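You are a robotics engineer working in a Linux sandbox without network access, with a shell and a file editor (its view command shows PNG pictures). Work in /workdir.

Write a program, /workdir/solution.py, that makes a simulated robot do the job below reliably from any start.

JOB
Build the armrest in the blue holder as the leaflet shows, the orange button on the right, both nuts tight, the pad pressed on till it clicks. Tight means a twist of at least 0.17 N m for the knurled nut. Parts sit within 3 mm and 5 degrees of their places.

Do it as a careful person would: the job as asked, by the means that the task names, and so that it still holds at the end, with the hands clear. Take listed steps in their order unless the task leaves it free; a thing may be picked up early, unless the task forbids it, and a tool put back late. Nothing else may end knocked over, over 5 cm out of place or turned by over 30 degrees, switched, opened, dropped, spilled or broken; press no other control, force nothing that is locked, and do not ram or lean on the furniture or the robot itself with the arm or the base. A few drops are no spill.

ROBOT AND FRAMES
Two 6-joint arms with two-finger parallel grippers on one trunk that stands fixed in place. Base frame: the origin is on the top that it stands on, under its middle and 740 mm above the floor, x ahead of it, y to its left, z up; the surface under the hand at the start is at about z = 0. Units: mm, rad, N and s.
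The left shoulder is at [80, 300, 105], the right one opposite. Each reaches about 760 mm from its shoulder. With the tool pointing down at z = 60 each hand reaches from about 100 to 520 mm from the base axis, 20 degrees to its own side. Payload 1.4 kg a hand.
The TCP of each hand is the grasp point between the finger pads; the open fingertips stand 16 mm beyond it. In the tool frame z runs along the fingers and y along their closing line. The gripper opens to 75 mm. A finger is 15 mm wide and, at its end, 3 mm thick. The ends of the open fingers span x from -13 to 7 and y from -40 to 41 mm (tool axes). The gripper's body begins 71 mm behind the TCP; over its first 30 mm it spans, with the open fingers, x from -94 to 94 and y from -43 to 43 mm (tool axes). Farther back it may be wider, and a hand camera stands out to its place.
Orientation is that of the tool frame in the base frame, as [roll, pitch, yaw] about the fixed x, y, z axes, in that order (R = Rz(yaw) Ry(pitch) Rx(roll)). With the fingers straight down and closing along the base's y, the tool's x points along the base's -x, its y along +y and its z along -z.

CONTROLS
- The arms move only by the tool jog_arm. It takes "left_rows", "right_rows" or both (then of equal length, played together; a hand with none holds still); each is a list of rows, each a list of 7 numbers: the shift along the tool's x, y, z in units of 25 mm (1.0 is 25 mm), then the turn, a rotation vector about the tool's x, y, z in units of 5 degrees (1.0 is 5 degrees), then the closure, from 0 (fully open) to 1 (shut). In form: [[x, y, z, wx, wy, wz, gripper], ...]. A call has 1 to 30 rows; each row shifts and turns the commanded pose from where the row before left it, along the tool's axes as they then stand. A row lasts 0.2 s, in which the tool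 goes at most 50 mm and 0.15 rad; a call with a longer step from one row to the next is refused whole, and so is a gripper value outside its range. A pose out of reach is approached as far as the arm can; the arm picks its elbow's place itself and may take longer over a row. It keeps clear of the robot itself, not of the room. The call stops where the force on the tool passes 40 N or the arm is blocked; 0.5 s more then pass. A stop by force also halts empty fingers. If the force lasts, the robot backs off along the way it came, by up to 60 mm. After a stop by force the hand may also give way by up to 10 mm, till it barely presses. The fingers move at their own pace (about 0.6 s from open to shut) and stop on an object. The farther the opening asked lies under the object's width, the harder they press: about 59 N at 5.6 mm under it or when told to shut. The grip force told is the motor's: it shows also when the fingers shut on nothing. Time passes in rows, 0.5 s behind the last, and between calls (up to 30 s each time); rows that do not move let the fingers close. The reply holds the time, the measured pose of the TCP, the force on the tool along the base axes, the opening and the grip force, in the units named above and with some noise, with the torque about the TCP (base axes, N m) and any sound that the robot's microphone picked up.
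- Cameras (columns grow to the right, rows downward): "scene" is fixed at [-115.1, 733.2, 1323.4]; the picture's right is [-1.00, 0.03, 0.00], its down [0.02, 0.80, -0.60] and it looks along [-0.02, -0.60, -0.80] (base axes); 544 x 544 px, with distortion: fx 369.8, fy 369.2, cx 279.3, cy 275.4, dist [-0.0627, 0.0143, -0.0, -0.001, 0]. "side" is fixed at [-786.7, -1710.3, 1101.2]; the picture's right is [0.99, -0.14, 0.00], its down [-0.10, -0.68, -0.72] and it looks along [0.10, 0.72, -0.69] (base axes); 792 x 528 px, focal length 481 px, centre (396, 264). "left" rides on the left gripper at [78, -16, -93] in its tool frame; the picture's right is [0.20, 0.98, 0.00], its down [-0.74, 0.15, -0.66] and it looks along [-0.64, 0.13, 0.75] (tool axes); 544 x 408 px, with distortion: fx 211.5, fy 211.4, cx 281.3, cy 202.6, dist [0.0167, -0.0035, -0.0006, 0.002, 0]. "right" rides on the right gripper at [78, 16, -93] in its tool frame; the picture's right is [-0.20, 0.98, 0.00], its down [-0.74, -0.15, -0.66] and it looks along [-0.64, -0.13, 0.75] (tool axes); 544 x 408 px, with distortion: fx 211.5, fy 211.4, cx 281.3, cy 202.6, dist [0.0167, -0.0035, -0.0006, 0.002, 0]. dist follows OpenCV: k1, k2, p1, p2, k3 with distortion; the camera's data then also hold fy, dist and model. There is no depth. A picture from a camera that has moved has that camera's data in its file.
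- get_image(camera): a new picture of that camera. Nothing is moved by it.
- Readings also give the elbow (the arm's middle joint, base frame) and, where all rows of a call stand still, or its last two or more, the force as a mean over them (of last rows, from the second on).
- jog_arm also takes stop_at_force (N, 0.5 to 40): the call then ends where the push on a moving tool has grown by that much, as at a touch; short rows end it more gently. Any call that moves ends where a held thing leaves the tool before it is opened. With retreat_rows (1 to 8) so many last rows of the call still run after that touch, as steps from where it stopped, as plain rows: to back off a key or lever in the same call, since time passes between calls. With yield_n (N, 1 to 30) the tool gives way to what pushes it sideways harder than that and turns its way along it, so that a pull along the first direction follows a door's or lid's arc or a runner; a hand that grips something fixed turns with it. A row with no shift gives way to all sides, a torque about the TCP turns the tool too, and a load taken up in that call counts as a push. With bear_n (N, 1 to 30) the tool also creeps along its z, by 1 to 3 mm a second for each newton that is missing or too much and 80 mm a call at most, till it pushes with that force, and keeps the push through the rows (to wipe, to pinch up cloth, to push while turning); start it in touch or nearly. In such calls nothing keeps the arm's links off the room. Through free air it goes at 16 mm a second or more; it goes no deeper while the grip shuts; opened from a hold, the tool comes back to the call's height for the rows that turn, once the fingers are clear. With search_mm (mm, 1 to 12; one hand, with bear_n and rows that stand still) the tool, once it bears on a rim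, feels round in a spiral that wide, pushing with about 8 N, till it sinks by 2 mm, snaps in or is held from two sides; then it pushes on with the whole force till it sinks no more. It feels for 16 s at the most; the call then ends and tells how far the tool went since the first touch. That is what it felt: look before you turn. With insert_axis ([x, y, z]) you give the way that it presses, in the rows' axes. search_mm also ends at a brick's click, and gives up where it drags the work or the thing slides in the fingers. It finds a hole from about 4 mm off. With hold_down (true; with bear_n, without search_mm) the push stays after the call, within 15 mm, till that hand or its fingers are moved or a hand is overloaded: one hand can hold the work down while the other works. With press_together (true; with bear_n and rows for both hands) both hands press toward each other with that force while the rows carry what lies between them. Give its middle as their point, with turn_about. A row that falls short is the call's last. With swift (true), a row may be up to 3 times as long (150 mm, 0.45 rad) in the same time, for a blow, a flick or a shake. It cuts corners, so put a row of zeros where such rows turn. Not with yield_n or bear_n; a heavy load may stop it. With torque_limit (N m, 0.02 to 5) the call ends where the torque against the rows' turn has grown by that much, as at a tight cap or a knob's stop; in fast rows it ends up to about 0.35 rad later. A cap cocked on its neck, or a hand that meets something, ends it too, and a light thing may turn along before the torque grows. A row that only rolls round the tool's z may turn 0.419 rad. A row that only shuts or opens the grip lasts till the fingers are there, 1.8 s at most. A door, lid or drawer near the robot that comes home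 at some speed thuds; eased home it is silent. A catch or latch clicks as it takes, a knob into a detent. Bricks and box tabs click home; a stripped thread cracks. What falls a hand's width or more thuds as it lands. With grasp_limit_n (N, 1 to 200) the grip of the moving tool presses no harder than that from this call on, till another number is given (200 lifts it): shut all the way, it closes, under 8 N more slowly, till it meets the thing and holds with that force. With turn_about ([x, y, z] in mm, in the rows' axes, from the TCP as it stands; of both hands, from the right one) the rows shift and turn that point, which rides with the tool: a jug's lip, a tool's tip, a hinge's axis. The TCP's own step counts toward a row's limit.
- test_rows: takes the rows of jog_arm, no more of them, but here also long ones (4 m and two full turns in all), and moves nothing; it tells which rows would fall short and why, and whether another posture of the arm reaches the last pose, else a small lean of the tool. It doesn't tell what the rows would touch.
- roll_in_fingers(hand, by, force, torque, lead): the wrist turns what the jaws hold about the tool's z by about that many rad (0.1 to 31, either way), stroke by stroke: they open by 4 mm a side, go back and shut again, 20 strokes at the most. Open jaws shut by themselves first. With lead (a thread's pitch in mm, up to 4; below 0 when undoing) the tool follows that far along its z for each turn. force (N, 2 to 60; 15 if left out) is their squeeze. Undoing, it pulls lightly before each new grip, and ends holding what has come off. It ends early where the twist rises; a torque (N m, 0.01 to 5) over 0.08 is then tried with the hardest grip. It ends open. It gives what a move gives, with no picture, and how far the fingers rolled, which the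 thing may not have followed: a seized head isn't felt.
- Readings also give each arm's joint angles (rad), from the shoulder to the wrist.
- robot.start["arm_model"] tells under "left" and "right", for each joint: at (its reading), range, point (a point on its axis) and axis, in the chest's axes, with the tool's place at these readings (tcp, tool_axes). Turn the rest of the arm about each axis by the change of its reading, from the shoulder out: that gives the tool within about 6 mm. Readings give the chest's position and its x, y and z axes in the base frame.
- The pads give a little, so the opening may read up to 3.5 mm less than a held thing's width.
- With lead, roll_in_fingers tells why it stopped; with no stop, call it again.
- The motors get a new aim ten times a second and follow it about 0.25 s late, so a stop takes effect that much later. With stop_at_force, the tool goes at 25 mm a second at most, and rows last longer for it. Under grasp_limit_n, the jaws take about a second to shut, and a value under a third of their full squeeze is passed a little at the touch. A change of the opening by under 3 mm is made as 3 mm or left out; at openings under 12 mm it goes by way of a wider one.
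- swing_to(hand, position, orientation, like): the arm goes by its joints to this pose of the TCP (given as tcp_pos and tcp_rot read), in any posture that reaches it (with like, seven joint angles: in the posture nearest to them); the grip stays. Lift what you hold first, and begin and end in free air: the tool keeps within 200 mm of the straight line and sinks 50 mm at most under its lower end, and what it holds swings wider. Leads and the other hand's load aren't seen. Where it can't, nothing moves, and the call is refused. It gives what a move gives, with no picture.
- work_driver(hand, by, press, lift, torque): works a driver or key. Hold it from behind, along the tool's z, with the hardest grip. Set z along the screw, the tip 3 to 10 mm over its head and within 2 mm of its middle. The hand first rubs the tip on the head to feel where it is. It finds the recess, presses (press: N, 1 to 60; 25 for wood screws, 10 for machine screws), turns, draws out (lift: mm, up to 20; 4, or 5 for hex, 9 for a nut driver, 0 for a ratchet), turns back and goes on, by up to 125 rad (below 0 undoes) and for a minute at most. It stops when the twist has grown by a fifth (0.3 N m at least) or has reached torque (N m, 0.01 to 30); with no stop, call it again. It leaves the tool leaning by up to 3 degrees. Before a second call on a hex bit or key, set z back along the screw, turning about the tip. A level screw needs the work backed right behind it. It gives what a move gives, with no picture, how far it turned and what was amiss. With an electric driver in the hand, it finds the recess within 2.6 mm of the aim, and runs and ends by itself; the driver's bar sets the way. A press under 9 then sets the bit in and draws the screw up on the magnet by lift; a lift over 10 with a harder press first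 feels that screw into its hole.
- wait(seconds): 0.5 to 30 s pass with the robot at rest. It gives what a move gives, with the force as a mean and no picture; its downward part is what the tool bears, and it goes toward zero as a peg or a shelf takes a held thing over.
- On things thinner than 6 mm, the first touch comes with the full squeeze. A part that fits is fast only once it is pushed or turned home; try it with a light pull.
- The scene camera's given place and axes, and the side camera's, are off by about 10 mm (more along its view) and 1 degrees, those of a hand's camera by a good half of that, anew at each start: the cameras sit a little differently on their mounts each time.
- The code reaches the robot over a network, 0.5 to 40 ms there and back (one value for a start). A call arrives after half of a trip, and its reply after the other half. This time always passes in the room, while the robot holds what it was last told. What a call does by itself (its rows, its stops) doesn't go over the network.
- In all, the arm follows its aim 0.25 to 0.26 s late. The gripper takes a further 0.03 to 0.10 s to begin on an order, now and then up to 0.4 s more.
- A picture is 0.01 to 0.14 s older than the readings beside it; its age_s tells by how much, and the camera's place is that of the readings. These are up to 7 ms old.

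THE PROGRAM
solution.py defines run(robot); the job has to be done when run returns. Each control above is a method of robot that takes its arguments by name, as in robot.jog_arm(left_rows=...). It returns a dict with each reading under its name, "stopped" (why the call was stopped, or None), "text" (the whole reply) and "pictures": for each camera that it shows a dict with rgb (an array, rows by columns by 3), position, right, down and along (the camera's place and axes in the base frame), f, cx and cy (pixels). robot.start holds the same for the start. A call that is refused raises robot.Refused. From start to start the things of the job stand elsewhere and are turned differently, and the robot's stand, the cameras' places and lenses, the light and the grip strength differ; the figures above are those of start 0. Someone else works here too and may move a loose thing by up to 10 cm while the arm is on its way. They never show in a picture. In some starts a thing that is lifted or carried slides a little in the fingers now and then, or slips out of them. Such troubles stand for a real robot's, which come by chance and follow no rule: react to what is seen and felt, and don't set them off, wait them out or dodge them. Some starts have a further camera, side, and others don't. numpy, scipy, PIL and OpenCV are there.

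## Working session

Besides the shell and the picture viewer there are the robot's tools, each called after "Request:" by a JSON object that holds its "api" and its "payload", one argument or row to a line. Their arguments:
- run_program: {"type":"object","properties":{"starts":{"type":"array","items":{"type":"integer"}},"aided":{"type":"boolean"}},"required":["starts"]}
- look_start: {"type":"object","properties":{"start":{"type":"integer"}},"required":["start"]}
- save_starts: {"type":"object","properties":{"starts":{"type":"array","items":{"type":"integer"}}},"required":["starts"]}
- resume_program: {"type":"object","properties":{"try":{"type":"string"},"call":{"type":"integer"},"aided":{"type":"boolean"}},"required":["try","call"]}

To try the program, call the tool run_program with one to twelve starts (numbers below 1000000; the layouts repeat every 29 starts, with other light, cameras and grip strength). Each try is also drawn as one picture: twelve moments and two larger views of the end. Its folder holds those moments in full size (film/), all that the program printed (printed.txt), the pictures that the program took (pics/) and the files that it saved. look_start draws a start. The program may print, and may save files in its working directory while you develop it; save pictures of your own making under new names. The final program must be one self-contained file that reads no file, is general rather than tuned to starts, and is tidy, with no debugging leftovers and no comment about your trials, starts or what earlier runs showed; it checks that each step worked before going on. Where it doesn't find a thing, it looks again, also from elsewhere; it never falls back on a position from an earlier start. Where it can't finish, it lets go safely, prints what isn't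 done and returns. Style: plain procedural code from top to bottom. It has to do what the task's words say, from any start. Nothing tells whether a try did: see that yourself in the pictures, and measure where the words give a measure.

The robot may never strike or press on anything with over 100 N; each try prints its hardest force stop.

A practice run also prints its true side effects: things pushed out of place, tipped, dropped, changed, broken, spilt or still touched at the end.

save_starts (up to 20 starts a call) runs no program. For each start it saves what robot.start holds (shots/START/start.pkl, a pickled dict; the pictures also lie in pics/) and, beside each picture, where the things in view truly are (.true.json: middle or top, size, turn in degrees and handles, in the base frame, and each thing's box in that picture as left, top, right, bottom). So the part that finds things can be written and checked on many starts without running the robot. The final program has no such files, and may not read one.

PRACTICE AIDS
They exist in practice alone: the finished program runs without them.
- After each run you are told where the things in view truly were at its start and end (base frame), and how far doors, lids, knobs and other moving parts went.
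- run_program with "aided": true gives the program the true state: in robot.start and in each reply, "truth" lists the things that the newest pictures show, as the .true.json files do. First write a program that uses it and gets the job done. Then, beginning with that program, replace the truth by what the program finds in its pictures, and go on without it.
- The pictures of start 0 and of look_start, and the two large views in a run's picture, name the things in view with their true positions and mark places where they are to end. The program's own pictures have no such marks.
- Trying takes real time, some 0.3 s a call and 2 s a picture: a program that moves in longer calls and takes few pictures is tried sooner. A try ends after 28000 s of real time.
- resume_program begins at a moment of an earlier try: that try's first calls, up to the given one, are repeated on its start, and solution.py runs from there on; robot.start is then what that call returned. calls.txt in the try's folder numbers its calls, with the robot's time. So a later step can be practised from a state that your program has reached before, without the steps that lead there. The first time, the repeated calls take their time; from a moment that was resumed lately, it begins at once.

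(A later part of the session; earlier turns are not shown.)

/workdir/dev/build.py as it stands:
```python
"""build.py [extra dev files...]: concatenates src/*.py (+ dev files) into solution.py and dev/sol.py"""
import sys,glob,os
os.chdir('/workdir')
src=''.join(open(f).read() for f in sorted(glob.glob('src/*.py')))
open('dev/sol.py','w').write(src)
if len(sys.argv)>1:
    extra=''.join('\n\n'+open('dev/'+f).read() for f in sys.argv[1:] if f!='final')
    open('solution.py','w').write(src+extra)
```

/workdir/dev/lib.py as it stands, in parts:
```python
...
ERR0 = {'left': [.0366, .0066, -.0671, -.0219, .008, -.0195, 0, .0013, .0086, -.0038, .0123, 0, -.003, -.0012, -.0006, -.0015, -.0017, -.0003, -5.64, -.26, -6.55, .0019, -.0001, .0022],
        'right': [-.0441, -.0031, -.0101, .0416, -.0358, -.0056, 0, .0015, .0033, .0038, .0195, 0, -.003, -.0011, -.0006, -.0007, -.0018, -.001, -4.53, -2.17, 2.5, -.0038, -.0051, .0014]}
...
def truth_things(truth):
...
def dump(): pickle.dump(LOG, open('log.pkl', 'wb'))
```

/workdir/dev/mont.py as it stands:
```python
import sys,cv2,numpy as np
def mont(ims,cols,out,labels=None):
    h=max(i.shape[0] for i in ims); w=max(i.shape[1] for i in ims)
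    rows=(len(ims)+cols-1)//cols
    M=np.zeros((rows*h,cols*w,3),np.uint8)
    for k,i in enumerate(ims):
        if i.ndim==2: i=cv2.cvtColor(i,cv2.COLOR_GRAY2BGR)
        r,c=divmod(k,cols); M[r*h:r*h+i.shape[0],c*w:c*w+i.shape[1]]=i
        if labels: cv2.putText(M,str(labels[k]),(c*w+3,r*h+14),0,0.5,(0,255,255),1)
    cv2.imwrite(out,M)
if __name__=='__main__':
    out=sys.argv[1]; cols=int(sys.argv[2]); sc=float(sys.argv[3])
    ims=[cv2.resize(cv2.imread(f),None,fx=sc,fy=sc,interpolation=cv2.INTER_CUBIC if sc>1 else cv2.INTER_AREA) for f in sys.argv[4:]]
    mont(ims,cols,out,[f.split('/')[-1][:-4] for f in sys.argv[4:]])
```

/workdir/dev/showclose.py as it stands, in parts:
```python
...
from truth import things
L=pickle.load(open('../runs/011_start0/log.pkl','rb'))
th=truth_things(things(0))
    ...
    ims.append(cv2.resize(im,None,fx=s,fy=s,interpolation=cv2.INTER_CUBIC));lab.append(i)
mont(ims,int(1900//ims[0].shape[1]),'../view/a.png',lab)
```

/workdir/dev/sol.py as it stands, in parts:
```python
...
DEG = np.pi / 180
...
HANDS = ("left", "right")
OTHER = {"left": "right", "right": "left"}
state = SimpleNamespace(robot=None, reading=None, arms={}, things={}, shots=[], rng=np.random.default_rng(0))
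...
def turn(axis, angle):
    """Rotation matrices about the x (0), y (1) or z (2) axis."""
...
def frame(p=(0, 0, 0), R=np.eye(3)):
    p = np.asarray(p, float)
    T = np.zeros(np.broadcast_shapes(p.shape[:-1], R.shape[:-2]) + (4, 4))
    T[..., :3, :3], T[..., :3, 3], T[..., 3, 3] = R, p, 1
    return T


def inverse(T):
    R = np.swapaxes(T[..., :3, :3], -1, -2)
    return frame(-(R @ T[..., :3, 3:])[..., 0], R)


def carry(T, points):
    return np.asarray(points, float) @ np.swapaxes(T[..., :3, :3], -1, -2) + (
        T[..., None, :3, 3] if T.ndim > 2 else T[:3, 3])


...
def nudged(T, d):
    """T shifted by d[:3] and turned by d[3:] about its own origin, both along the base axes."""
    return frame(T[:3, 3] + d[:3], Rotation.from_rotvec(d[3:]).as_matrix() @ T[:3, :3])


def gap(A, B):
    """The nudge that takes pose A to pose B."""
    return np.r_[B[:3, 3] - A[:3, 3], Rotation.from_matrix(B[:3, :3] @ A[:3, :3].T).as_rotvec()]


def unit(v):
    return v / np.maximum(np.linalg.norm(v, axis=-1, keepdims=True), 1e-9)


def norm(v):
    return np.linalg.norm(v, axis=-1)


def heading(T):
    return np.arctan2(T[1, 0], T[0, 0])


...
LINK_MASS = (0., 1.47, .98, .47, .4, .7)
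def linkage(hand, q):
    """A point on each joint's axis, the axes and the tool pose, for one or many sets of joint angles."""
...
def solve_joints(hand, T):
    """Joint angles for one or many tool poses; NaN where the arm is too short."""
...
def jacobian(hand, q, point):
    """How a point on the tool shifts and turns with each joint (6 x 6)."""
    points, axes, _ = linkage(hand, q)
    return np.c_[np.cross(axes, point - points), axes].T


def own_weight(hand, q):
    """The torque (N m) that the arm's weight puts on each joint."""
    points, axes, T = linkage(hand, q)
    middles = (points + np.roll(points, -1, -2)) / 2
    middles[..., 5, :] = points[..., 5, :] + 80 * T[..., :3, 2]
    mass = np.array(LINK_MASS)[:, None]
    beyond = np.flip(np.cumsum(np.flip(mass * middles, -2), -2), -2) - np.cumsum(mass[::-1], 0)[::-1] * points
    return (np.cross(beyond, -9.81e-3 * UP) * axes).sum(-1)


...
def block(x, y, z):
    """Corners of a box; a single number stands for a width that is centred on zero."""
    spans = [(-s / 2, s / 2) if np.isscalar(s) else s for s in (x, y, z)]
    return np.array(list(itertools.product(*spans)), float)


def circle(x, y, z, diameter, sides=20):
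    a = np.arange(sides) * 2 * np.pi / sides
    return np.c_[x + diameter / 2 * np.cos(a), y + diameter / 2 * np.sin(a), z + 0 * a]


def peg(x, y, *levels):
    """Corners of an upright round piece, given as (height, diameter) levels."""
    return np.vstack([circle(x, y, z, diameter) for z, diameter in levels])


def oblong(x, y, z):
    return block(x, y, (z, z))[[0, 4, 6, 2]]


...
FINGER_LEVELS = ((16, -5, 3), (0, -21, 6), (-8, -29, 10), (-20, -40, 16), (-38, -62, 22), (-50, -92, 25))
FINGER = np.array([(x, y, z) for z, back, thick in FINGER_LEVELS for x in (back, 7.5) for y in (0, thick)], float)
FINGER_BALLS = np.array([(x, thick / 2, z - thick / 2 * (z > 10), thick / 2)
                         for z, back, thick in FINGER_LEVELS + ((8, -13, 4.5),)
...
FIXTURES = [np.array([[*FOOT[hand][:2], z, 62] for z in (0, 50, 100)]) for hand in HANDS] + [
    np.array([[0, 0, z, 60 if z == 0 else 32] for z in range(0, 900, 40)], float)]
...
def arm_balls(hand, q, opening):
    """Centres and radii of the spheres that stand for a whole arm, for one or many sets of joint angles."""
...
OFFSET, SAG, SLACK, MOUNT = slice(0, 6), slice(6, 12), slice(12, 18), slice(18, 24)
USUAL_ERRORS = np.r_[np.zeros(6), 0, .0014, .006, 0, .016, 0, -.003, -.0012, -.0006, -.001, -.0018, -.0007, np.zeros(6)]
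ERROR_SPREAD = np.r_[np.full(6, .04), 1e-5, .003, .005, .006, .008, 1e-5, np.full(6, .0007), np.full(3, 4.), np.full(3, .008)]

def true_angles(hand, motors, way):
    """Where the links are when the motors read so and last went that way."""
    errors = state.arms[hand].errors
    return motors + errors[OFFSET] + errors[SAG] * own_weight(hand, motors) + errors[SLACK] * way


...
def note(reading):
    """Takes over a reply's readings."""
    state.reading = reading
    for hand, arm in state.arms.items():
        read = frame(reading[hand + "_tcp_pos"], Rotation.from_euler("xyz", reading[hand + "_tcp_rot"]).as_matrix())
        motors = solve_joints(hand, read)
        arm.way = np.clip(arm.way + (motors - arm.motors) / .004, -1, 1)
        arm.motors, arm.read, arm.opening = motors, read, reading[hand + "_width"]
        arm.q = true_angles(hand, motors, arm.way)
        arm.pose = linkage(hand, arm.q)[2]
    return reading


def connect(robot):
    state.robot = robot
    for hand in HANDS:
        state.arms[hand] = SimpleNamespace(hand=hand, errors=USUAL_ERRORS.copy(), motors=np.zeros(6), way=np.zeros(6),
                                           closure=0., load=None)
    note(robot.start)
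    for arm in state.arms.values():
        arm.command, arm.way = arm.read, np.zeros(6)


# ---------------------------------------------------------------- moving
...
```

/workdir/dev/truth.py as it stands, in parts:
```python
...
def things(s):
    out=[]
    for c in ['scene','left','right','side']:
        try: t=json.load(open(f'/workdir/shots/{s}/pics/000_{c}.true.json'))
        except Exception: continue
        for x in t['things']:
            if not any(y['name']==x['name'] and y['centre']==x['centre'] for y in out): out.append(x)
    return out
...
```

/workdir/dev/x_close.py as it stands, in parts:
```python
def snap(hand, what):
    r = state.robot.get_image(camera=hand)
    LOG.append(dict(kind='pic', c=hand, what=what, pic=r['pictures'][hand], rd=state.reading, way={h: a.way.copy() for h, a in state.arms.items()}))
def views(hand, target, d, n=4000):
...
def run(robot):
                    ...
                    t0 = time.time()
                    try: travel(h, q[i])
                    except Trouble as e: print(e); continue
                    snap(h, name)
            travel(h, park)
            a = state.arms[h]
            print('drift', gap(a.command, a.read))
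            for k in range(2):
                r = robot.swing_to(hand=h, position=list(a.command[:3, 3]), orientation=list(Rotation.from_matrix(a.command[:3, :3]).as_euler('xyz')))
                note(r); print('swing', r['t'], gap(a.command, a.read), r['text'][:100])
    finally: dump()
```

View /workdir/view/b.png

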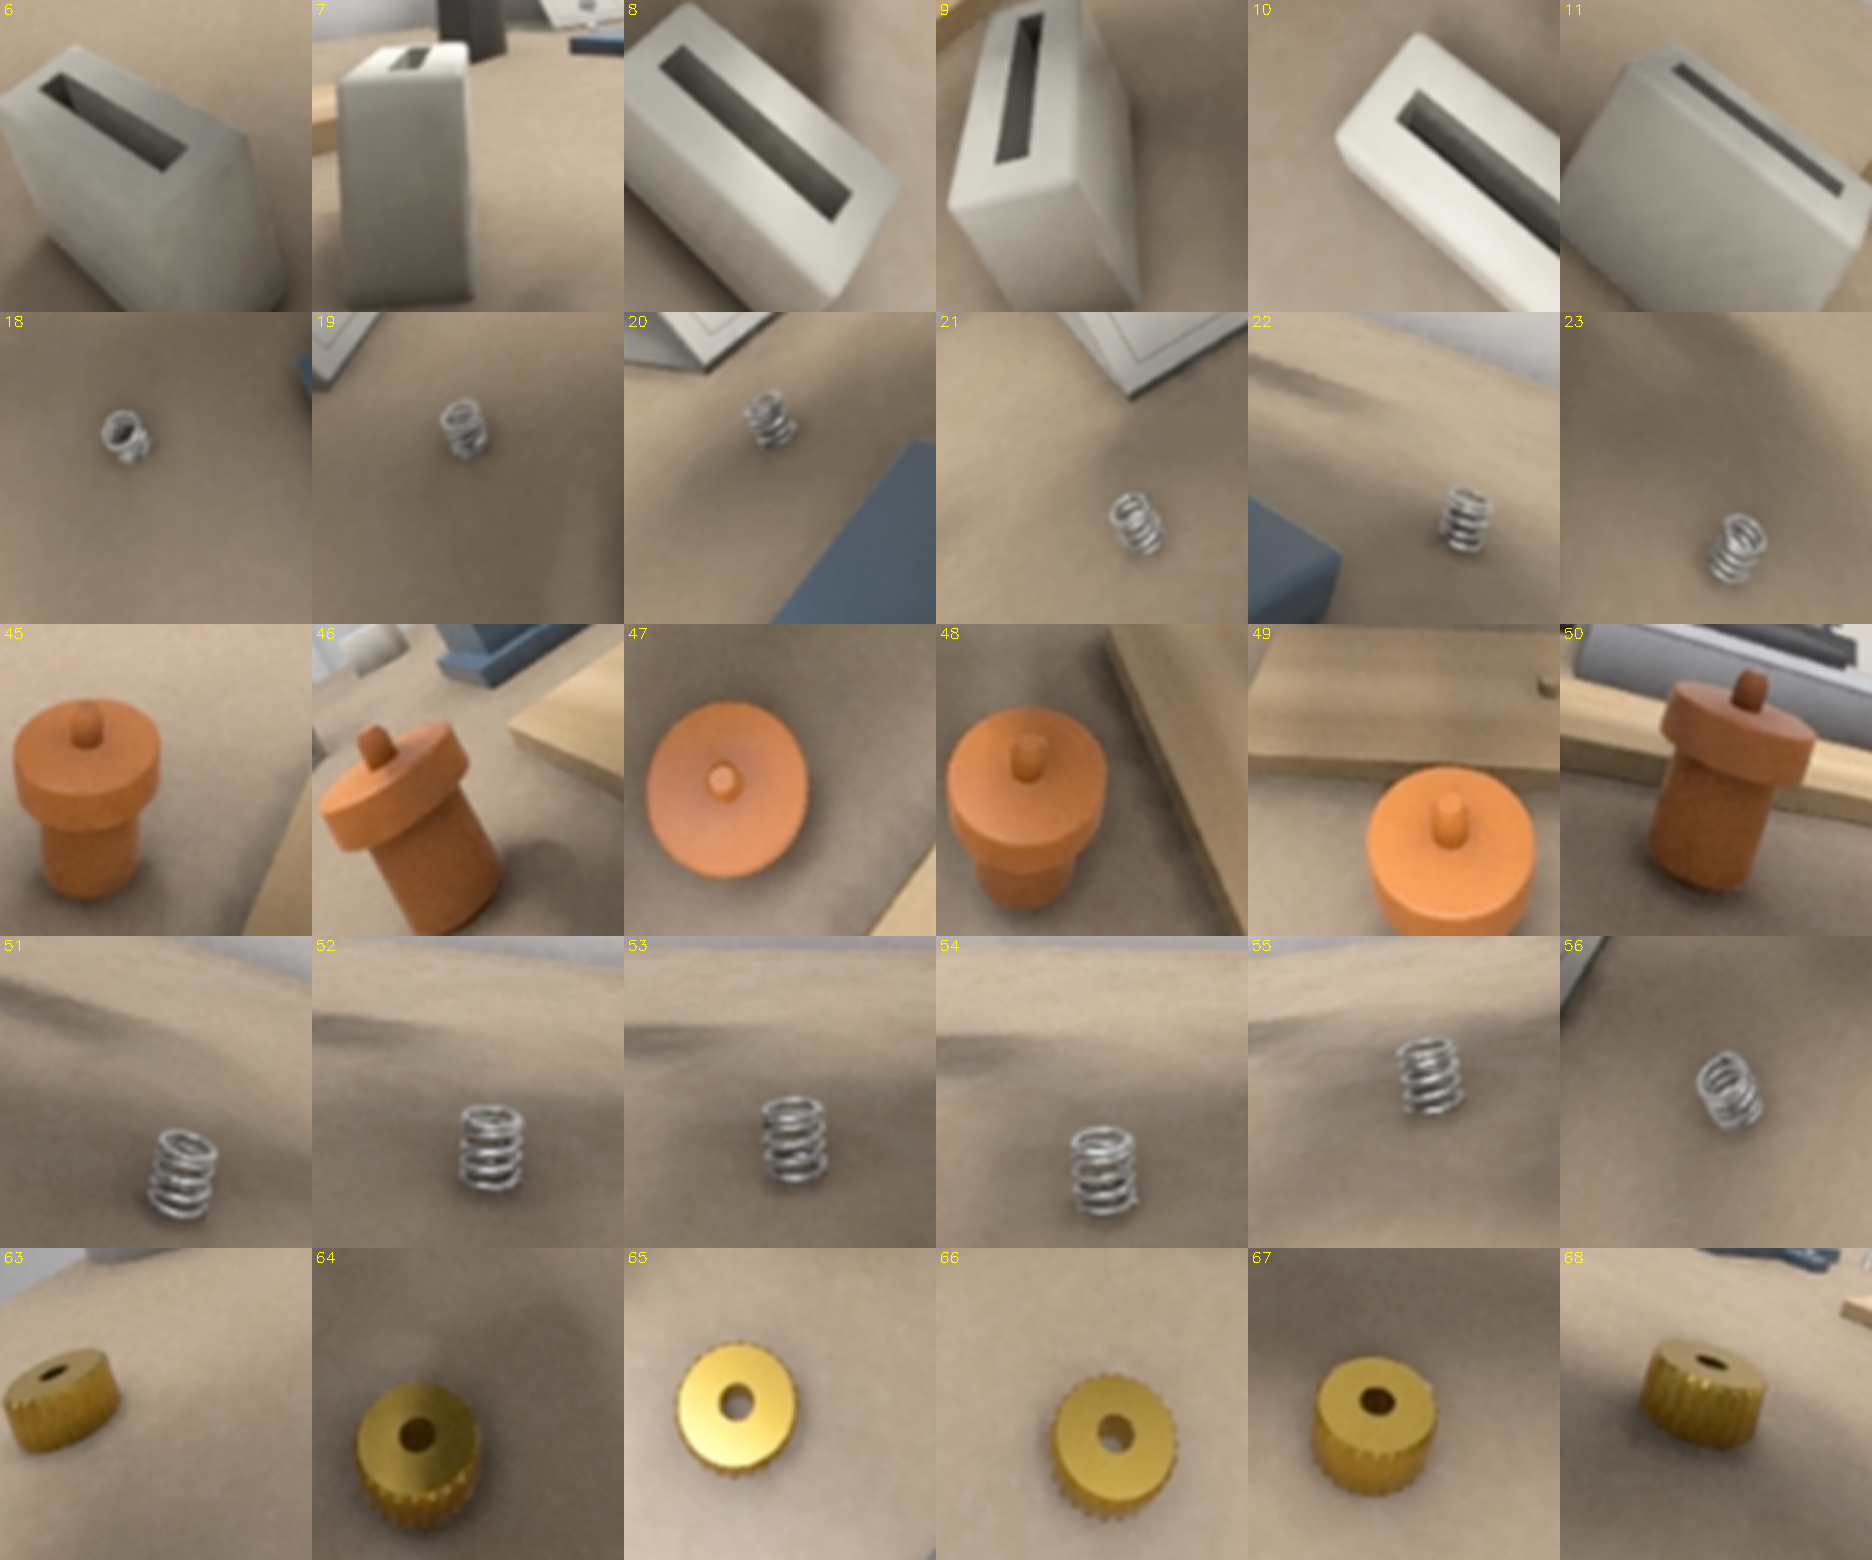

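View /workdir/view/a.png

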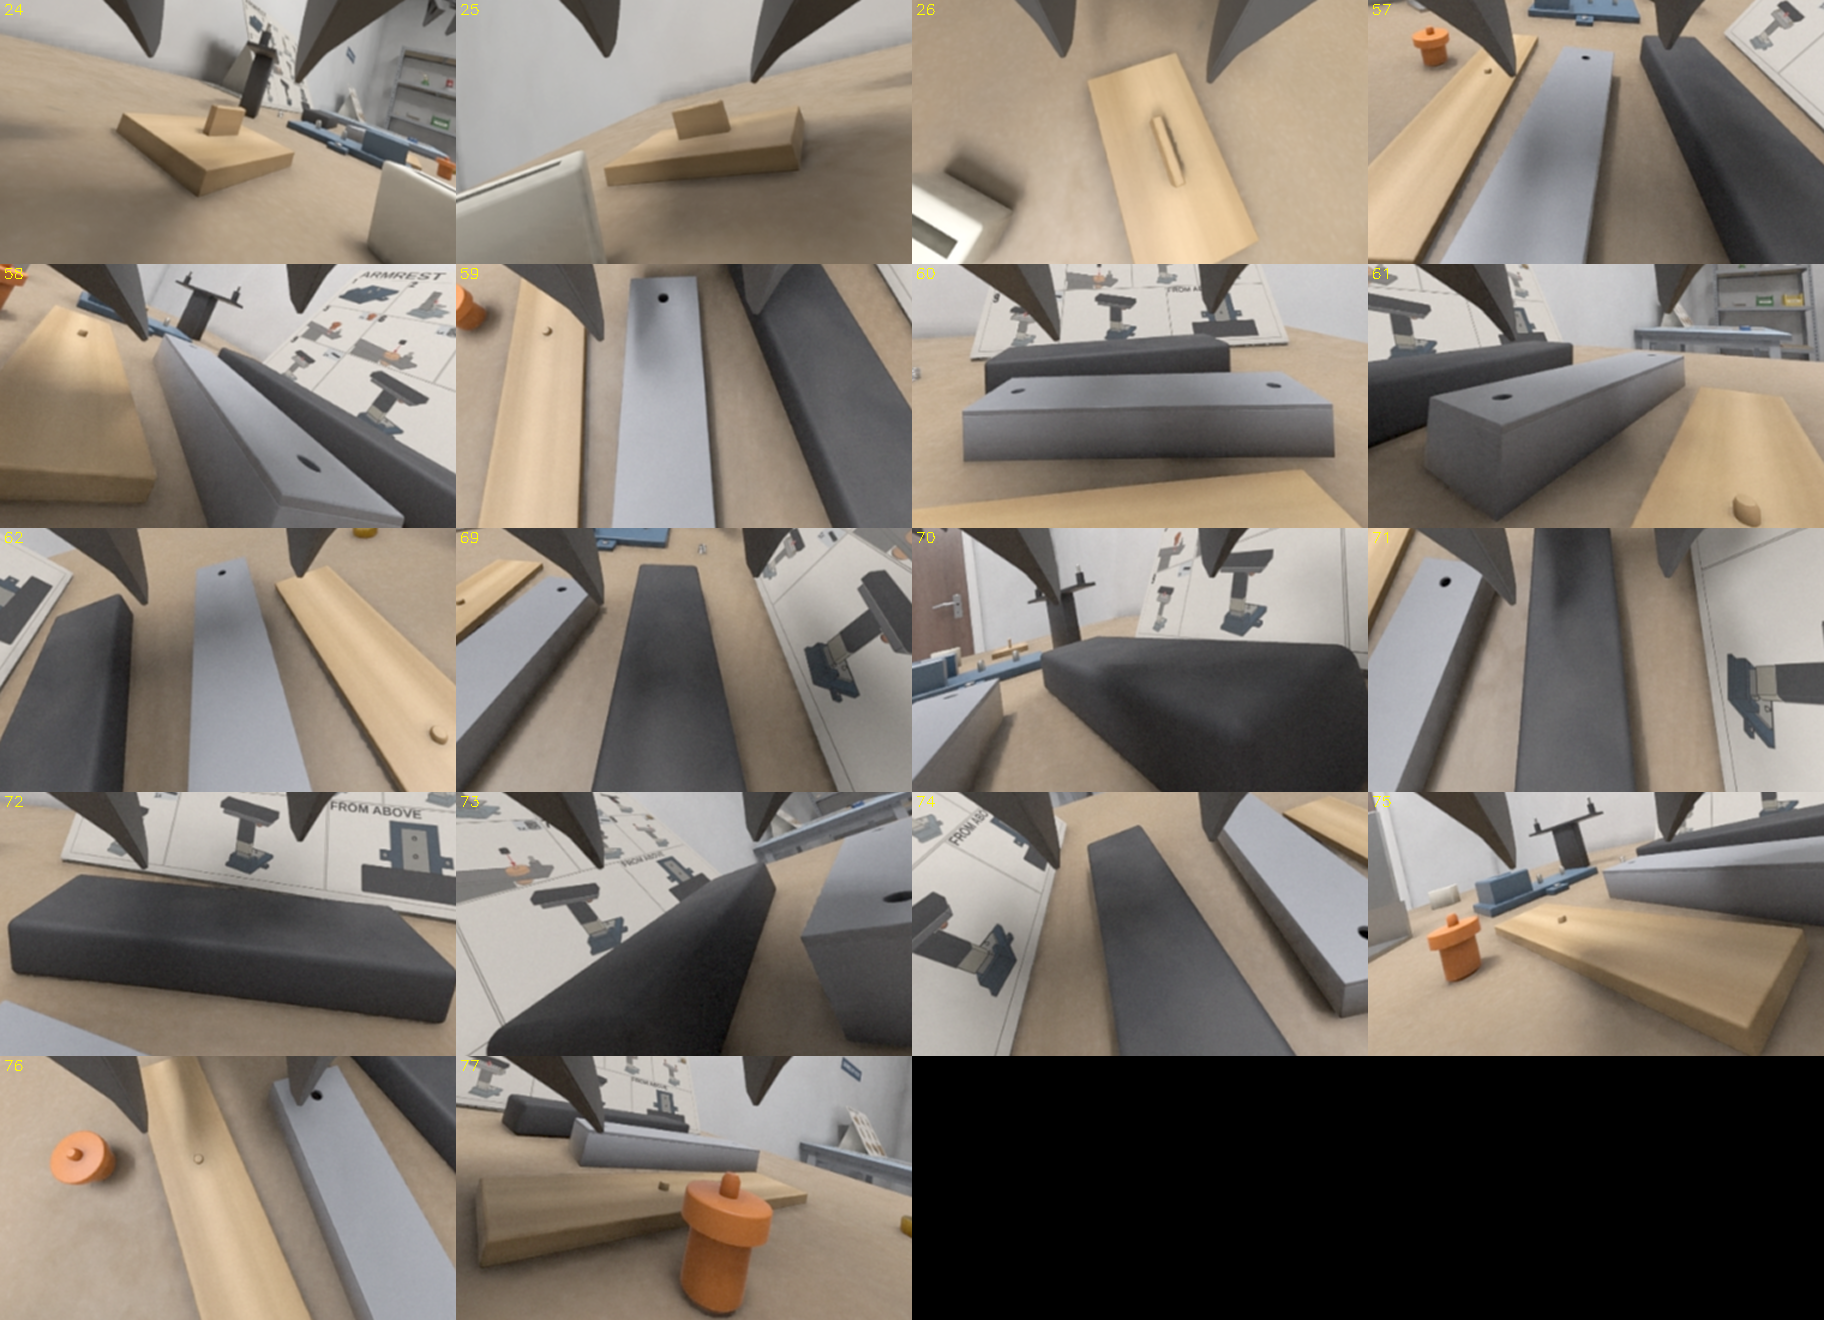

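```bash
cd /workdir; cat > src/e_see.py <<'E'


# ---------------------------------------------------------------- pictures

OPPONENT = np.array([[.33, .34, .33], [.8, -.8, 0], [.4, .4, -.8]], np.float32)
FREE_ROWS = 275


def camera_place(picture):
    axes = np.array([picture["right"], picture["down"], picture["along"]], float).T
    return frame(picture["position"], Rotation.from_matrix(axes).as_matrix())


def stance_of(hand):
    """A record of how the arm stands; its drift is what the pictures add to the joint readings."""
    arm = state.arms[hand]
    if arm.stance is None or abs(arm.stance.motors - arm.motors).max() > .0015 or abs(arm.stance.opening - arm.opening) > 1:
        arm.stance = SimpleNamespace(hand=hand, motors=arm.motors, way=arm.way, opening=arm.opening, mass=arm.mass,
                                     drift=np.zeros(6))
    return arm.stance


def place_shot(shot):
    """Works out where the tools and the camera were when the picture was taken."""
    for stance in shot.stances.values():
        stance.q = true_angles(stance.hand, stance.motors, stance.way, stance.mass)
        stance.pose = nudged(linkage(stance.hand, stance.q)[2], stance.drift)
    arm = state.arms[shot.hand]
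    shot.pose = shot.stances[shot.hand].pose @ nudged(arm.mount, arm.errors[MOUNT])
    return shot


def take(hand):
    """A picture from this hand's camera."""
    picture = state.robot.get_image(camera=hand)["pictures"][hand]
    arm = state.arms[hand]
    arm.motors = solve_joints(hand, camera_place(picture) @ inverse(arm.mount))
    stance_of(hand).motors = arm.motors
    return place_shot(SimpleNamespace(
        hand=hand, rgb=picture["rgb"], stances={h: stance_of(h) for h in HANDS}, colours=None,
        lens=np.array([[picture["f"], 0, picture["cx"]], [0, picture.get("fy", picture["f"]), picture["cy"]], [0, 0, 1]]),
        dist=np.array(picture.get("dist", np.zeros(5)), float),
        tones=cv2.GaussianBlur(picture["rgb"].astype(np.float32) @ OPPONENT.T, (0, 0), .6)))


def project(shot, points):
    """The pixels of points, and which of them lie in the usable part of the picture."""
    x, y, z = np.moveaxis((points - shot.pose[:3, 3]) @ shot.pose[:3, :3], -1, 0)
    x, y = x / np.maximum(z, 1), y / np.maximum(z, 1)
    k1, k2, p1, p2, k3 = shot.dist
    r2 = np.minimum(x * x + y * y, 3.5)
    gain = 1 + r2 * (k1 + r2 * (k2 + r2 * k3))
    u = shot.lens[0, 2] + shot.lens[0, 0] * (x * gain + 2 * p1 * x * y + p2 * (r2 + 2 * x * x))
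    v = shot.lens[1, 2] + shot.lens[1, 1] * (y * gain + 2 * p2 * x * y + p1 * (r2 + 2 * y * y))
    return np.stack([u, v], -1), (z > 25) & (u > 3) & (u < shot.rgb.shape[1] - 4) & (v > 3) & (v < FREE_ROWS)


def sample(image, pixels):
    """The image's values at rows of pixels."""
    return cv2.remap(image, pixels.astype(np.float32), None, cv2.INTER_LINEAR, borderMode=cv2.BORDER_REPLICATE)


def fingers(stance):
    return [SimpleNamespace(shape=FINGERS[side], pose=frame((0, side * stance.opening / 2, 0)), hand=stance.hand)
            for side in (1, -1)]


def pose_in(shot, thing):
    return thing.pose if thing.hand is None else shot.stances[thing.hand].pose @ thing.pose


def hidden_by(shape, pose, eye, points, swell):
    """Which points the solid, grown by swell, hides from the eye."""
    eye, points = carry(inverse(pose), eye), carry(inverse(pose), points)
    hidden = np.zeros(len(points), bool)
    near = distance_to_sight(shape.middle[None], eye, points)[:, 0] < shape.reach + 3
    for planes in shape.pieces if near.any() else ():
        start = points[near] @ planes[:, :3].T + planes[:, 3] - swell
        change = planes[:, :3] @ eye + planes[:, 3] - swell - start
        crossing = -start / np.where(abs(change) < 1e-9, 1e-9, change)
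        hidden[near] |= (np.where(change < 0, crossing, 0).max(1).clip(0) <
                         np.where(change >= 0, crossing, 1).min(1).clip(None, 1))
    return hidden


def distance_to_sight(centres, eye, points):
    """The distances of the centres (columns) from the lines of sight to the points (rows)."""
    rays, centres = points - eye, centres - eye
    share = (rays @ centres.T / (rays ** 2).sum(1)[:, None]).clip(0, 1)
    return norm(centres - share[..., None] * rays[:, None])


def unhidden(shot, points, thing=None, others=None):
    """Which points of a thing the camera sees past the robot and the other things."""
    eye, far = shot.pose[:3, 3], shot.stances[OTHER[shot.hand]]
    seen = project(shot, points)[1]
    blockers = fingers(shot.stances[shot.hand]) + fingers(far) + list(state.things.values() if others is None else others)
    for other in blockers:
        if seen.any() and (thing is None or other.shape is not thing.shape or other.hand != thing.hand):
            swell = 1.2 if other.hand else .3
            seen[seen] = ~hidden_by(other.shape, pose_in(shot, other), eye, points[seen], swell)
    centres, radii = arm_balls(far.hand, far.q, far.opening)
    bulk = np.vstack([np.c_[centres, radii][radii > 13]] + FIXTURES)
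    seen[seen] = (distance_to_sight(bulk[:, :3], eye, points[seen]) > bulk[:, 3] * .85).all(1)
    return seen


def visible_edges(shot, thing, others=None):
    """The numbers of the thing's edge points that show in the picture, and which of them are on its outline."""
    shape, pose, eye = thing.shape, pose_in(shot, thing), shot.pose[:3, 3]
    sight = unit(carry(inverse(pose), eye) - shape.at)
    first, second = (shape.n1 * sight).sum(1) > 0, (shape.n2 * sight).sum(1) > 0
    index = np.flatnonzero(np.where(shape.sharp, first | second, first != second))
    points = carry(pose, shape.at[index])
    seen = unhidden(shot, points, thing, others)
    seen[seen] = ~hidden_by(shape, pose, eye, points[seen], -.35)
    index = index[seen]
    return index, ((first != second) | (shape.n1 == shape.n2).all(1))[index]


def match_edges(shot, thing, index, reach):
    """Looks up to reach pixels across each edge point for the picture's edge."""
    shape, pose = thing.shape, pose_in(shot, thing)
    points = carry(pose, shape.at[index])
    pixels, *moved = project(shot, points + np.r_[np.zeros((1, 3)), np.eye(3) * .1][:, None])[0]
    motion = (np.stack(moved, -1) - pixels[..., None]) * 10
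    along = (motion @ (shape.along[index] @ pose[:3, :3].T)[..., None])[..., 0]
    size = np.minimum(norm(along) * shape.length[index], 6) / 6
    along = unit(along)
    across = along[:, ::-1] * (1, -1)
    steps = np.arange(-2 * reach - 3, 2 * reach + 4) / 2
    line = pixels[:, None] + steps[:, None] * across[:, None]
    before, middle, after = (sample(shot.tones, line + side * along[:, None]) for side in (-1.2, 0, 1.2))
    profile = (before + middle + after) / 3
    contrast = norm(profile[:, 2:] - profile[:, :-2]) - .2 * norm(after - before)[:, 1:-1]
    low, peak, high = contrast[:, :-2], contrast[:, 1:-1], contrast[:, 2:]
    offsets = steps[2:-2] + .25 * (low - high) / np.minimum(low - 2 * peak + high, -1e-6)
    strength = np.where((peak >= low) & (peak > high), peak.clip(0), 0) / (profile[:, 2:-2, 0] + 60)
    belief = strength ** 2 / (strength ** 2 + .028 ** 2)
    best = np.arange(len(index)), (belief * np.exp(-2 * (steps[2:-2] / (reach + .5)) ** 2)).argmax(1)
    return SimpleNamespace(points=points, pixels=pixels, pull=(across[:, None] @ motion)[:, 0], size=size,
                           offset=offsets[best].clip(-reach - 1, reach + 1), belief=belief[best])


def support(shots, thing, others=None):
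    """The share of the thing's visible outline that the pictures bear out, and that outline's length in pixels."""
    good = total = 0.
    for shot in shots:
        index, outline = visible_edges(shot, thing, others)
        if outline.any():
            match = match_edges(shot, thing, index[outline], 2)
            good += match.size @ (match.belief * np.exp(-match.offset ** 2 / 2.5))
            total += match.size.sum()
    return good / max(total, 1e-6), total * 6


def about(point, R=np.eye(3)):
    """Turns a nudge about the point, given in the axes R, into a twist about the base's origin."""
    M = np.kron(np.eye(2), R)
    M[:3, 3:] = np.cross(point, R.T).T
    return M


def fit(shots, things, spreads, reaches=(8, 5, 3, 2, 2), drift=(.7, .15), calibrate=False, others=None):
    """Moves the things' edge models onto the pictures; spreads tell how far (mm, degrees) each pose may be off."""
    stances = list({id(s): s for shot in shots for s in shot.stances.values()}.values())
    blocks = {id(item): slice(6 * i, 6 * i + 6) for i, item in enumerate(list(things) + stances)}
    count = 6 * len(blocks)
    error_blocks = {hand: slice(count + 24 * i, count + 24 * i + 24) for i, hand in enumerate(HANDS)}
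    units = np.repeat((1, DEG), 3)
    stiffness = np.concatenate([np.multiply(s, units) for s in spreads] + [np.repeat(drift, 3) * units] * len(stances)
                               + [ERROR_SPREAD] * 2 * calibrate) ** -2.
    guesses = [thing.pose for thing in things]
    pairs = [(shot, thing) for shot in shots
             for thing in list(things) + (fingers(shot.stances[shot.hand]) if calibrate else [])]

    def tool_motion(stance):
        M = np.zeros((6, len(stiffness)))
        M[:, blocks[id(stance)]] = about(stance.pose[:3, 3])
        if calibrate:
            J, load = jacobian(stance.hand, stance.q, np.zeros(3)), own_weight(stance.hand, stance.motors, stance.mass)
            M[:, error_blocks[stance.hand]][:, :18] = np.hstack([J, J * load, J * stance.way])
        return M

    for round_number, reach in enumerate(reaches):
        for shot in shots:
            place_shot(shot)
        if round_number in (0, len(reaches) - 2):
            edges = [visible_edges(shot, thing, others)[0] for shot, thing in pairs]
        motions = {id(stance): tool_motion(stance) for stance in stances}
        H = np.diag(stiffness)
        b = -stiffness * np.concatenate([gap(g, t.pose) for g, t in zip(guesses, things)] + [s.drift for s in stances]
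                                        + [state.arms[hand].errors - USUAL_ERRORS for hand in HANDS] * calibrate)
        for (shot, thing), index in zip(pairs, edges):
            if len(index) < 4:
                continue
            own, parent = shot.stances[shot.hand], shot.stances.get(thing.hand)
            M = (motions[id(parent)] if parent else 0) - motions[id(own)]
            if id(thing) in blocks:
                M[:, blocks[id(thing)]] = about(pose_in(shot, thing)[:3, 3], parent.pose[:3, :3] if parent else np.eye(3))
            if calibrate:
                M[:, error_blocks[shot.hand]][:, MOUNT] = -about(shot.pose[:3, 3], own.pose[:3, :3])
            match = match_edges(shot, thing, index, reach)
            width = max(reach / 2, 1.)
            weight = match.size * match.belief / (1 + (match.offset / width) ** 2) ** 2 / width
            weight *= 1 if id(thing) in blocks else .1
            J = np.c_[match.pull, np.cross(match.points, match.pull)]
            H += M.T @ (J.T * weight @ J) @ M
            b += M.T @ (J.T @ (weight * match.offset))
        step = np.linalg.solve(H, b)
        for thing in things:
            thing.pose = nudged(thing.pose, step[blocks[id(thing)]])
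        for stance in stances:
            stance.drift = stance.drift + step[blocks[id(stance)]]
        for hand in HANDS * calibrate:
            state.arms[hand].errors = state.arms[hand].errors + step[error_blocks[hand]]
    for shot in shots:
        place_shot(shot)
    return np.sqrt(np.diag(np.linalg.inv(H)))[:6 * len(things)].reshape(-1, 6) / units
E
python - <<'E'
s=open('/workdir/src/a_geo.py').read()
s=s.replace('''def own_weight(hand, q):
    """The torque (N m) that the arm's weight puts on each joint."""
    points, axes, T = linkage(hand, q)
    middles = (points + np.roll(points, -1, -2)) / 2
    middles[..., 5, :] = points[..., 5, :] + 80 * T[..., :3, 2]
    mass = np.array(LINK_MASS)[:, None]
    beyond = np.flip(np.cumsum(np.flip(mass * middles, -2), -2), -2) - np.cumsum(mass[::-1], 0)[::-1] * points
''','''def own_weight(hand, q, carried):
    """The torque (N m) that the weight of the arm and of the carried mass (kg) puts on each joint."""
    points, axes, T = linkage(hand, q)
    middles = (points + np.roll(points, -1, -2)) / 2
    middles[..., 5, :] = points[..., 5, :] + 80 * T[..., :3, 2]
    mass = np.array(LINK_MASS)[:, None]
    beyond = np.flip(np.cumsum(np.flip(mass * middles, -2), -2), -2) - np.cumsum(mass[::-1], 0)[::-1] * points
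    beyond += carried * (T[..., None, :3, 3] - points)
''')
open('/workdir/src/a_geo.py','w').write(s)
s=open('/workdir/src/d_arm.py').read()
s=s.replace("def true_angles(hand, motors, way):","def true_angles(hand, motors, way, mass):").replace("own_weight(hand, motors) +","own_weight(hand, motors, mass) +")
s=s.replace("true_angles(hand, motors, way)\n","true_angles(hand, motors, way, state.arms[hand].mass)\n").replace("true_angles(hand, motors, arm.way)","true_angles(hand, motors, arm.way, arm.mass)")
s=s.replace("closure=0., load=None)","closure=0., load=None, mass=0., stance=None)")
s=s.replace("""        arm.command, arm.way = arm.read, np.zeros(6)
""","""        arm.command, arm.way = arm.read, np.zeros(6)
        arm.mount = inverse(arm.read) @ camera_place(robot.start["pictures"][arm.hand])
""")
s=s.replace("""FINGER = np.array([(x, y, z) for z, back, thick in FINGER_LEVELS for x in (back, 7.5) for y in (0, thick)], float)
""","""FINGERS = {side: shape(*[np.vstack([oblong((back, 7.5), (0, side * thick), z) for z, back, thick in pair])
                         for pair in zip(FINGER_LEVELS, FINGER_LEVELS[1:])]) for side in (1, -1)}
""")
open('/workdir/src/d_arm.py','w').write(s)
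E
cat > dev/dims.py <<'E'
"""parametric shapes for measuring"""
def rounded(x,y,z,r,top=True,bottom=True):
    out=[]
    for a in np.arange(4)*np.pi/6:
        for zz,on in ((z[0],bottom),(z[1],top)):
            if not on and a>0: continue
            ins=r*(1-np.cos(a)); h=zz+(1 if zz==z[0] else -1)*r*(1-np.sin(a))*on
            out+= [(sx*(x/2-r+(r-ins)*np.cos(b)),sy*(y/2-r+(r-ins)*np.sin(b)),h) for b in np.arange(4)*np.pi/6 for sx in (1,-1) for sy in (1,-1)]
    return np.unique(np.round(out,6),axis=0)
Z=np.array([0,0,1.])
def holder(x0=-25,x1=135,w=95,h=12,b0=-20,b1=-5,uo=41,ui=26,u1=30,t=36,c=3,ch=5,p1=62,p2=102,pd=7,pz=24,pt=27,ptd=4,e0=44,e1=66,ey=70,eh=8):
    side=lambda s: np.vstack([block((b1,u1),(s*ui,s*uo),(h,t-ch)),oblong((b1,u1),(s*(ui+c),s*uo),t)])
    return shape(block((x0,x1),w,(0,h)),np.vstack([block((b0,b1),2*uo,(h,t-ch)),oblong((b0,b1-c),2*uo,t)]),side(1),side(-1),
        peg(p1,0,(h,pd),(pz,pd),(pt,ptd)),peg(p2,0,(h,pd),(pz,pd),(pt,ptd)),block((e0,e1),(w/2,ey),(0,eh)),block((e0,e1),(-ey,-w/2),(0,eh)))
def bracket(x1=119,w=50,h=5,t=8,sh=47,bw=40,bt=8,top=165,cz=160,cw=35,ct=3,p1=59,p2=99,d=10):
    return shape(block((t/2,x1),w,(0,h)),block(t,w,(0,sh)),np.vstack([block(bt,bw,(sh,cz)),oblong(ct,cw,top)]),rims=[(circle(p,0,h,d),Z) for p in (p1,p2)])
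def sleeve(x=54,y=24,h=40,sx=41,sy=8): return shape(block(x,y,(0,h)),rims=[(oblong(sx,sy,h),Z)],spacing=4)
def column(tx=56,ty=24,z0=95,z1=100,hx=176,hy=40,sx=75,pd=13,pz=120,sd=6,sz=135,bx=48,bd=21):
    return shape(block(tx,ty,(0,z0)),block(hx,hy,(z0,z1)),*[peg(s*sx,0,(z1,pd),(pz,pd)) for s in (1,-1)],*[peg(s*sx,0,(pz,sd),(sz,sd)) for s in (1,-1)],rims=[(circle(bx,0,z1,bd),Z),(circle(bx,0,z0,bd),-Z)])
def button(d0=15,cz=3,d=20,f0=22,f1=30,fd=28,pd=6,pz=34,top=37,td=3.5):
    return shape(peg(0,0,(0,d0),(cz,d),(f0,d)),peg(0,0,(f0,fd),(f1,fd)),peg(0,0,(f1,pd),(pz,pd),(top,td)),spacing=3)
def spring(d=11,h=12): return shape(peg(0,0,(0,d),(h,d)),spacing=3)
def cover(x=183,y=47,h=26,sx=76,d=8): return shape(block(x,y,(0,h)),rims=[(circle(s*sx,0,h,d),Z) for s in (1,-1)])
def nut(d=23,h=11,hd=6.5): return shape(peg(0,0,(0,d),(h,d)),rims=[(circle(0,0,h,hd),Z)],spacing=3)
def pad(x=215,y=58,h=31,r=4): return shape(rounded(x,y,(0,h),r))
def stand(x=120,y=70,h=12,tx=40,ty=8,t=32): return shape(block(x,y,(0,h)),block(tx,ty,(h,t)))
def board(x=210,y=50,h=8): return shape(block(x,y,(0,h)))
def finger(side,f0=7.5,f1=7.5,f2=7.5,f3=7.5,f4=7.5,z0=16,b0=-5,b1=-21,b2=-29,b3=-40,b4=-62,t0=3,t1=6,t2=10,t3=16,t4=22,i0=0,i4=0):
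    lv=[(z0,b0,f0,t0,i0),(0,b1,f1,t1,0),(-8,b2,f2,t2,0),(-20,b3,f3,t3,0),(-38,b4,f4,t4,i4)]
    return shape(*[np.vstack([oblong((b,f),(side*i,side*t),z) for z,b,f,t,i in pair]) for pair in zip(lv,lv[1:])],spacing=3)
E
cat >> dev/lib.py <<'E'
def load_shots(L):
    """shots from a log of pictures with readings"""
    out = []; rb = state.robot
    for x in L:
        if x['kind'] != 'pic': continue
        note(x['rd'])
        for h in HANDS: state.arms[h].way = x['way'][h]
        state.robot = SimpleNamespace(get_image=lambda camera: {'pictures': {camera: x['pic']}})
        out.append(take(x['c'])); out[-1].what = x.get('what')
    state.robot = rb
    return out
def draw(shot, things, s=2, others=None, crop=None):
    im = cv2.resize((255 * (shot.rgb[:FREE_ROWS + 10, :, ::-1] / 255.) ** .8).astype(np.uint8), None, fx=s, fy=s, interpolation=cv2.INTER_CUBIC)
    for t in things:
        idx, o = visible_edges(shot, t, others)
        if not len(idx): continue
        m = match_edges(shot, t, idx, 2)
        for p, off, bel in zip(m.pixels, m.offset, m.belief):
            col = (0, 255, 0) if abs(off) < .7 and bel > .4 else (255, 120, 0) if bel <= .4 else (0, 0, 255)
            cv2.circle(im, tuple(((p + .5) * s * 16 - 8).round().astype(int)), 14, col, -1, cv2.LINE_AA, 4)
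    if crop is not None:
        c = (project(shot, crop[0][None])[0][0] + .5) * s
        im = cv2.getRectSubPix(im, (int(crop[1] * s), int(crop[2] * s)), tuple(c.round()))
    return im[::-1, ::-1].copy()
E
cat > dev/fitdims.py <<'E'
import sys,inspect
from sol import *
import sol
exec(open('lib.py').read()); exec(open('dims.py').read())
from mont import mont
from truth import things
from scipy.spatial import cKDTree
connect(SimpleNamespace(start=pickle.load(open('../shots/0/start.pkl','rb'))))
for h in HANDS: state.arms[h].errors=np.array(ERR0[h])
shots=load_shots(pickle.load(open('../runs/011_start0/log.pkl','rb')))
T=truth_things(things(0)); del T['leaflet']
T['holder']=SimpleNamespace(name='holder',pose=frame((274,-10,0),turn(2,-2*DEG)),hand=None)
F={k:globals()[k.rstrip('2')] for k in T}
D={k:{n:float(p.default) for n,p in inspect.signature(f).parameters.items()} for k,f in F.items()}
for k in T: T[k].shape=F[k](**D[k])
state.things=T
TABLE=(10,10,.05,.02,.02,5)
ths=list(T.values())
t0=time.time()
fit(shots,ths,[TABLE]*len(ths),reaches=(10,8,6,4,3,2),calibrate=True,drift=(.5,.1)); print(time.time()-t0)
def dimfit(k,reach):
    th=T[k];names=list(D[k]);base=th.shape
    dis=[]
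    for n in names:
        s=F[k](**{**D[k],n:D[k][n]+.002});d,i=cKDTree(np.c_[s.at,s.along**2]).query(np.c_[base.at,base.along**2]);dis.append(np.where(d[:,None]<.02,(s.at[i]-base.at)/.002,0)@th.pose[:3,:3].T)
    dis=np.array(dis);N=len(names)+3;H=np.eye(N)*.3;b=np.zeros(N)
    for sh in shots:
        if norm(sh.pose[:3,3]-carry(th.pose,base.middle))>260: continue
        idx,_=visible_edges(sh,th)
        if len(idx)<4: continue
        m=match_edges(sh,th,idx,reach);wd=max(reach/2,1);w=m.size*m.belief/(1+(m.offset/wd)**2)**2
        J=np.c_[np.einsum('nij,ij->in',dis[:,idx],m.pull),m.pull[:,:2],np.cross(m.points-th.pose[:3,3],m.pull)[:,2]/100]
        H+=J.T*w@J;b+=J.T@(w*m.offset)
    st=np.linalg.solve(H,b)
    for n,v in zip(names,st): D[k][n]+=v
    th.pose=nudged(th.pose,np.r_[st[-3:-1],0,0,0,st[-1]/100]);th.shape=F[k](**D[k])
    return np.sqrt(np.diag(np.linalg.inv(H)))
for reach in (5,4,3,3,2,2,2):
    for k in T:
        for _ in range(2): e=dimfit(k,reach)
        if reach==2: D[k+'_e']=e
    fit(shots,ths,[TABLE]*len(ths),reaches=(max(reach-1,2),2),calibrate=True,drift=(.5,.1))
for k in T: print(k,T[k].pose[:3,3],round(heading(T[k].pose)/DEG,1),'sup',np.round(support(shots,T[k]),2),' '.join(f'{n}={v:.1f}'+('?' if e>.3 else '') for (n,v),e in zip(D[k].items(),D[k+'_e'])))
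for h in HANDS: e=state.arms[h].errors;print(h,e[:6]/DEG,e[6:12]/DEG,e[12:18]/DEG,e[18:21],e[21:]/DEG)
print('drift',np.std([s.stances[s.hand].drift for s in shots],0)/np.repeat((1,DEG),3))
pickle.dump((D,{k:t.pose for k,t in T.items()},{h:state.arms[h].errors for h in HANDS},[s.stances[s.hand].drift for s in shots]),open('dims.pkl','wb'))
mont([draw(shots[i],ths+fingers(shots[i].stances[shots[i].hand]),1.7) for i in (2,15,28,35,60,72,79,16)],2,'../view/a.png')
E
python dev/build.py; cd dev; time python fitdims.py
```

```text
5.4103920459747314
bracket [157.05  49.33   0.99] -129.0 sup [    0.74 13336.84] x1=120.0 w=49.6 h=7.1 t=6.4 sh=49.2 bw=39.7 bt=6.0 top=165.3 cz=161.2? cw=38.8? ct=3.7 p1=60.2 p2=100.2 d=9.5
sleeve [249.82 309.69   0.18] -45.0 sup [   0.46 5345.78] x=54.0? y=23.1 h=40.4 sx=37.4? sy=6.6
column [460.78  86.1    0.03] 109.3 sup [    0.46 22189.54] tx=56.8 ty=27.9 z0=94.2 z1=99.8 hx=178.4? hy=39.4 sx=75.0 pd=11.8 pz=120.6 sd=5.0 sz=135.0 bx=50.8? bd=19.2?
button [ 194.37 -184.65    0.56] 139.8 sup [   0.36 5312.63] d0=13.9? cz=2.3 d=19.4? f0=23.1 f1=30.6 fd=28.9 pd=3.1? pz=34.1? top=38.0 td=3.5?
spring [464.42 -52.15   0.  ] -74.0 sup [   0.2  2002.12] d=10.3? h=11.8
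cover [ 322.88 -282.25    0.12] -98.6 sup [    0.65 10342.63] x=183.3 y=48.1 h=26.1 sx=75.0 d=6.9?
nut [  76.31 -159.41    0.53] -83.4 sup [   0.41 1639.14] d=21.1 h=11.1 hd=5.0?
nut2 [ 167.48 -378.71    0.5 ] 105.3 sup [  0.27 871.13] d=23.0? h=11.0? hd=6.5?
pad [ 432.23 -265.      0.26] -82.2 sup [   0.44 9526.03] x=210.1? y=56.6? h=28.4 r=-0.3
stand [375.49 292.7   -0.15] -90.1 sup [   0.56 6113.32] x=120.3 y=70.6 h=12.0 tx=40.7 ty=1.7 t=31.0
board [ 250.44 -234.91    1.66] -90.5 sup [   0.49 9968.35] x=209.1 y=49.7 h=7.0
holder [276.07  -5.87   0.39] -1.9 sup [    0.67 30284.32] x0=-26.0? x1=134.6? w=94.6 h=11.7 b0=-19.3? b1=-4.3? uo=40.7 ui=25.9 u1=30.6? t=39.2 c=2.0 ch=1.6 p1=60.8? p2=100.7? pd=7.7 pz=23.3 pt=26.2 ptd=4.4 e0=43.9? e1=67.3? ey=69.6 eh=8.2
left [ 2.1   0.5  -2.82 -1.4   0.66 -1.27] [0.   0.04 0.3  0.08 0.72 0.  ] [-0.15 -0.02  0.01 -0.07 -0.06 -0.04] [-4.56 -1.17 -7.14] [ 0.03 -0.21 -0.02]
right [-2.66 -0.07  0.31  2.11 -2.02 -0.89] [ 0.    0.04  0.04  0.36  1.01 -0.  ] [-0.15 -0.1  -0.04  0.02 -0.07 -0.06] [-4.13 -1.14  2.87] [-0.11 -0.49  0.35]
drift [0.52 0.5  0.6  0.09 0.08 0.07]
real	0m47.825s
user	0m59.707s
sys	0m0.376s
```

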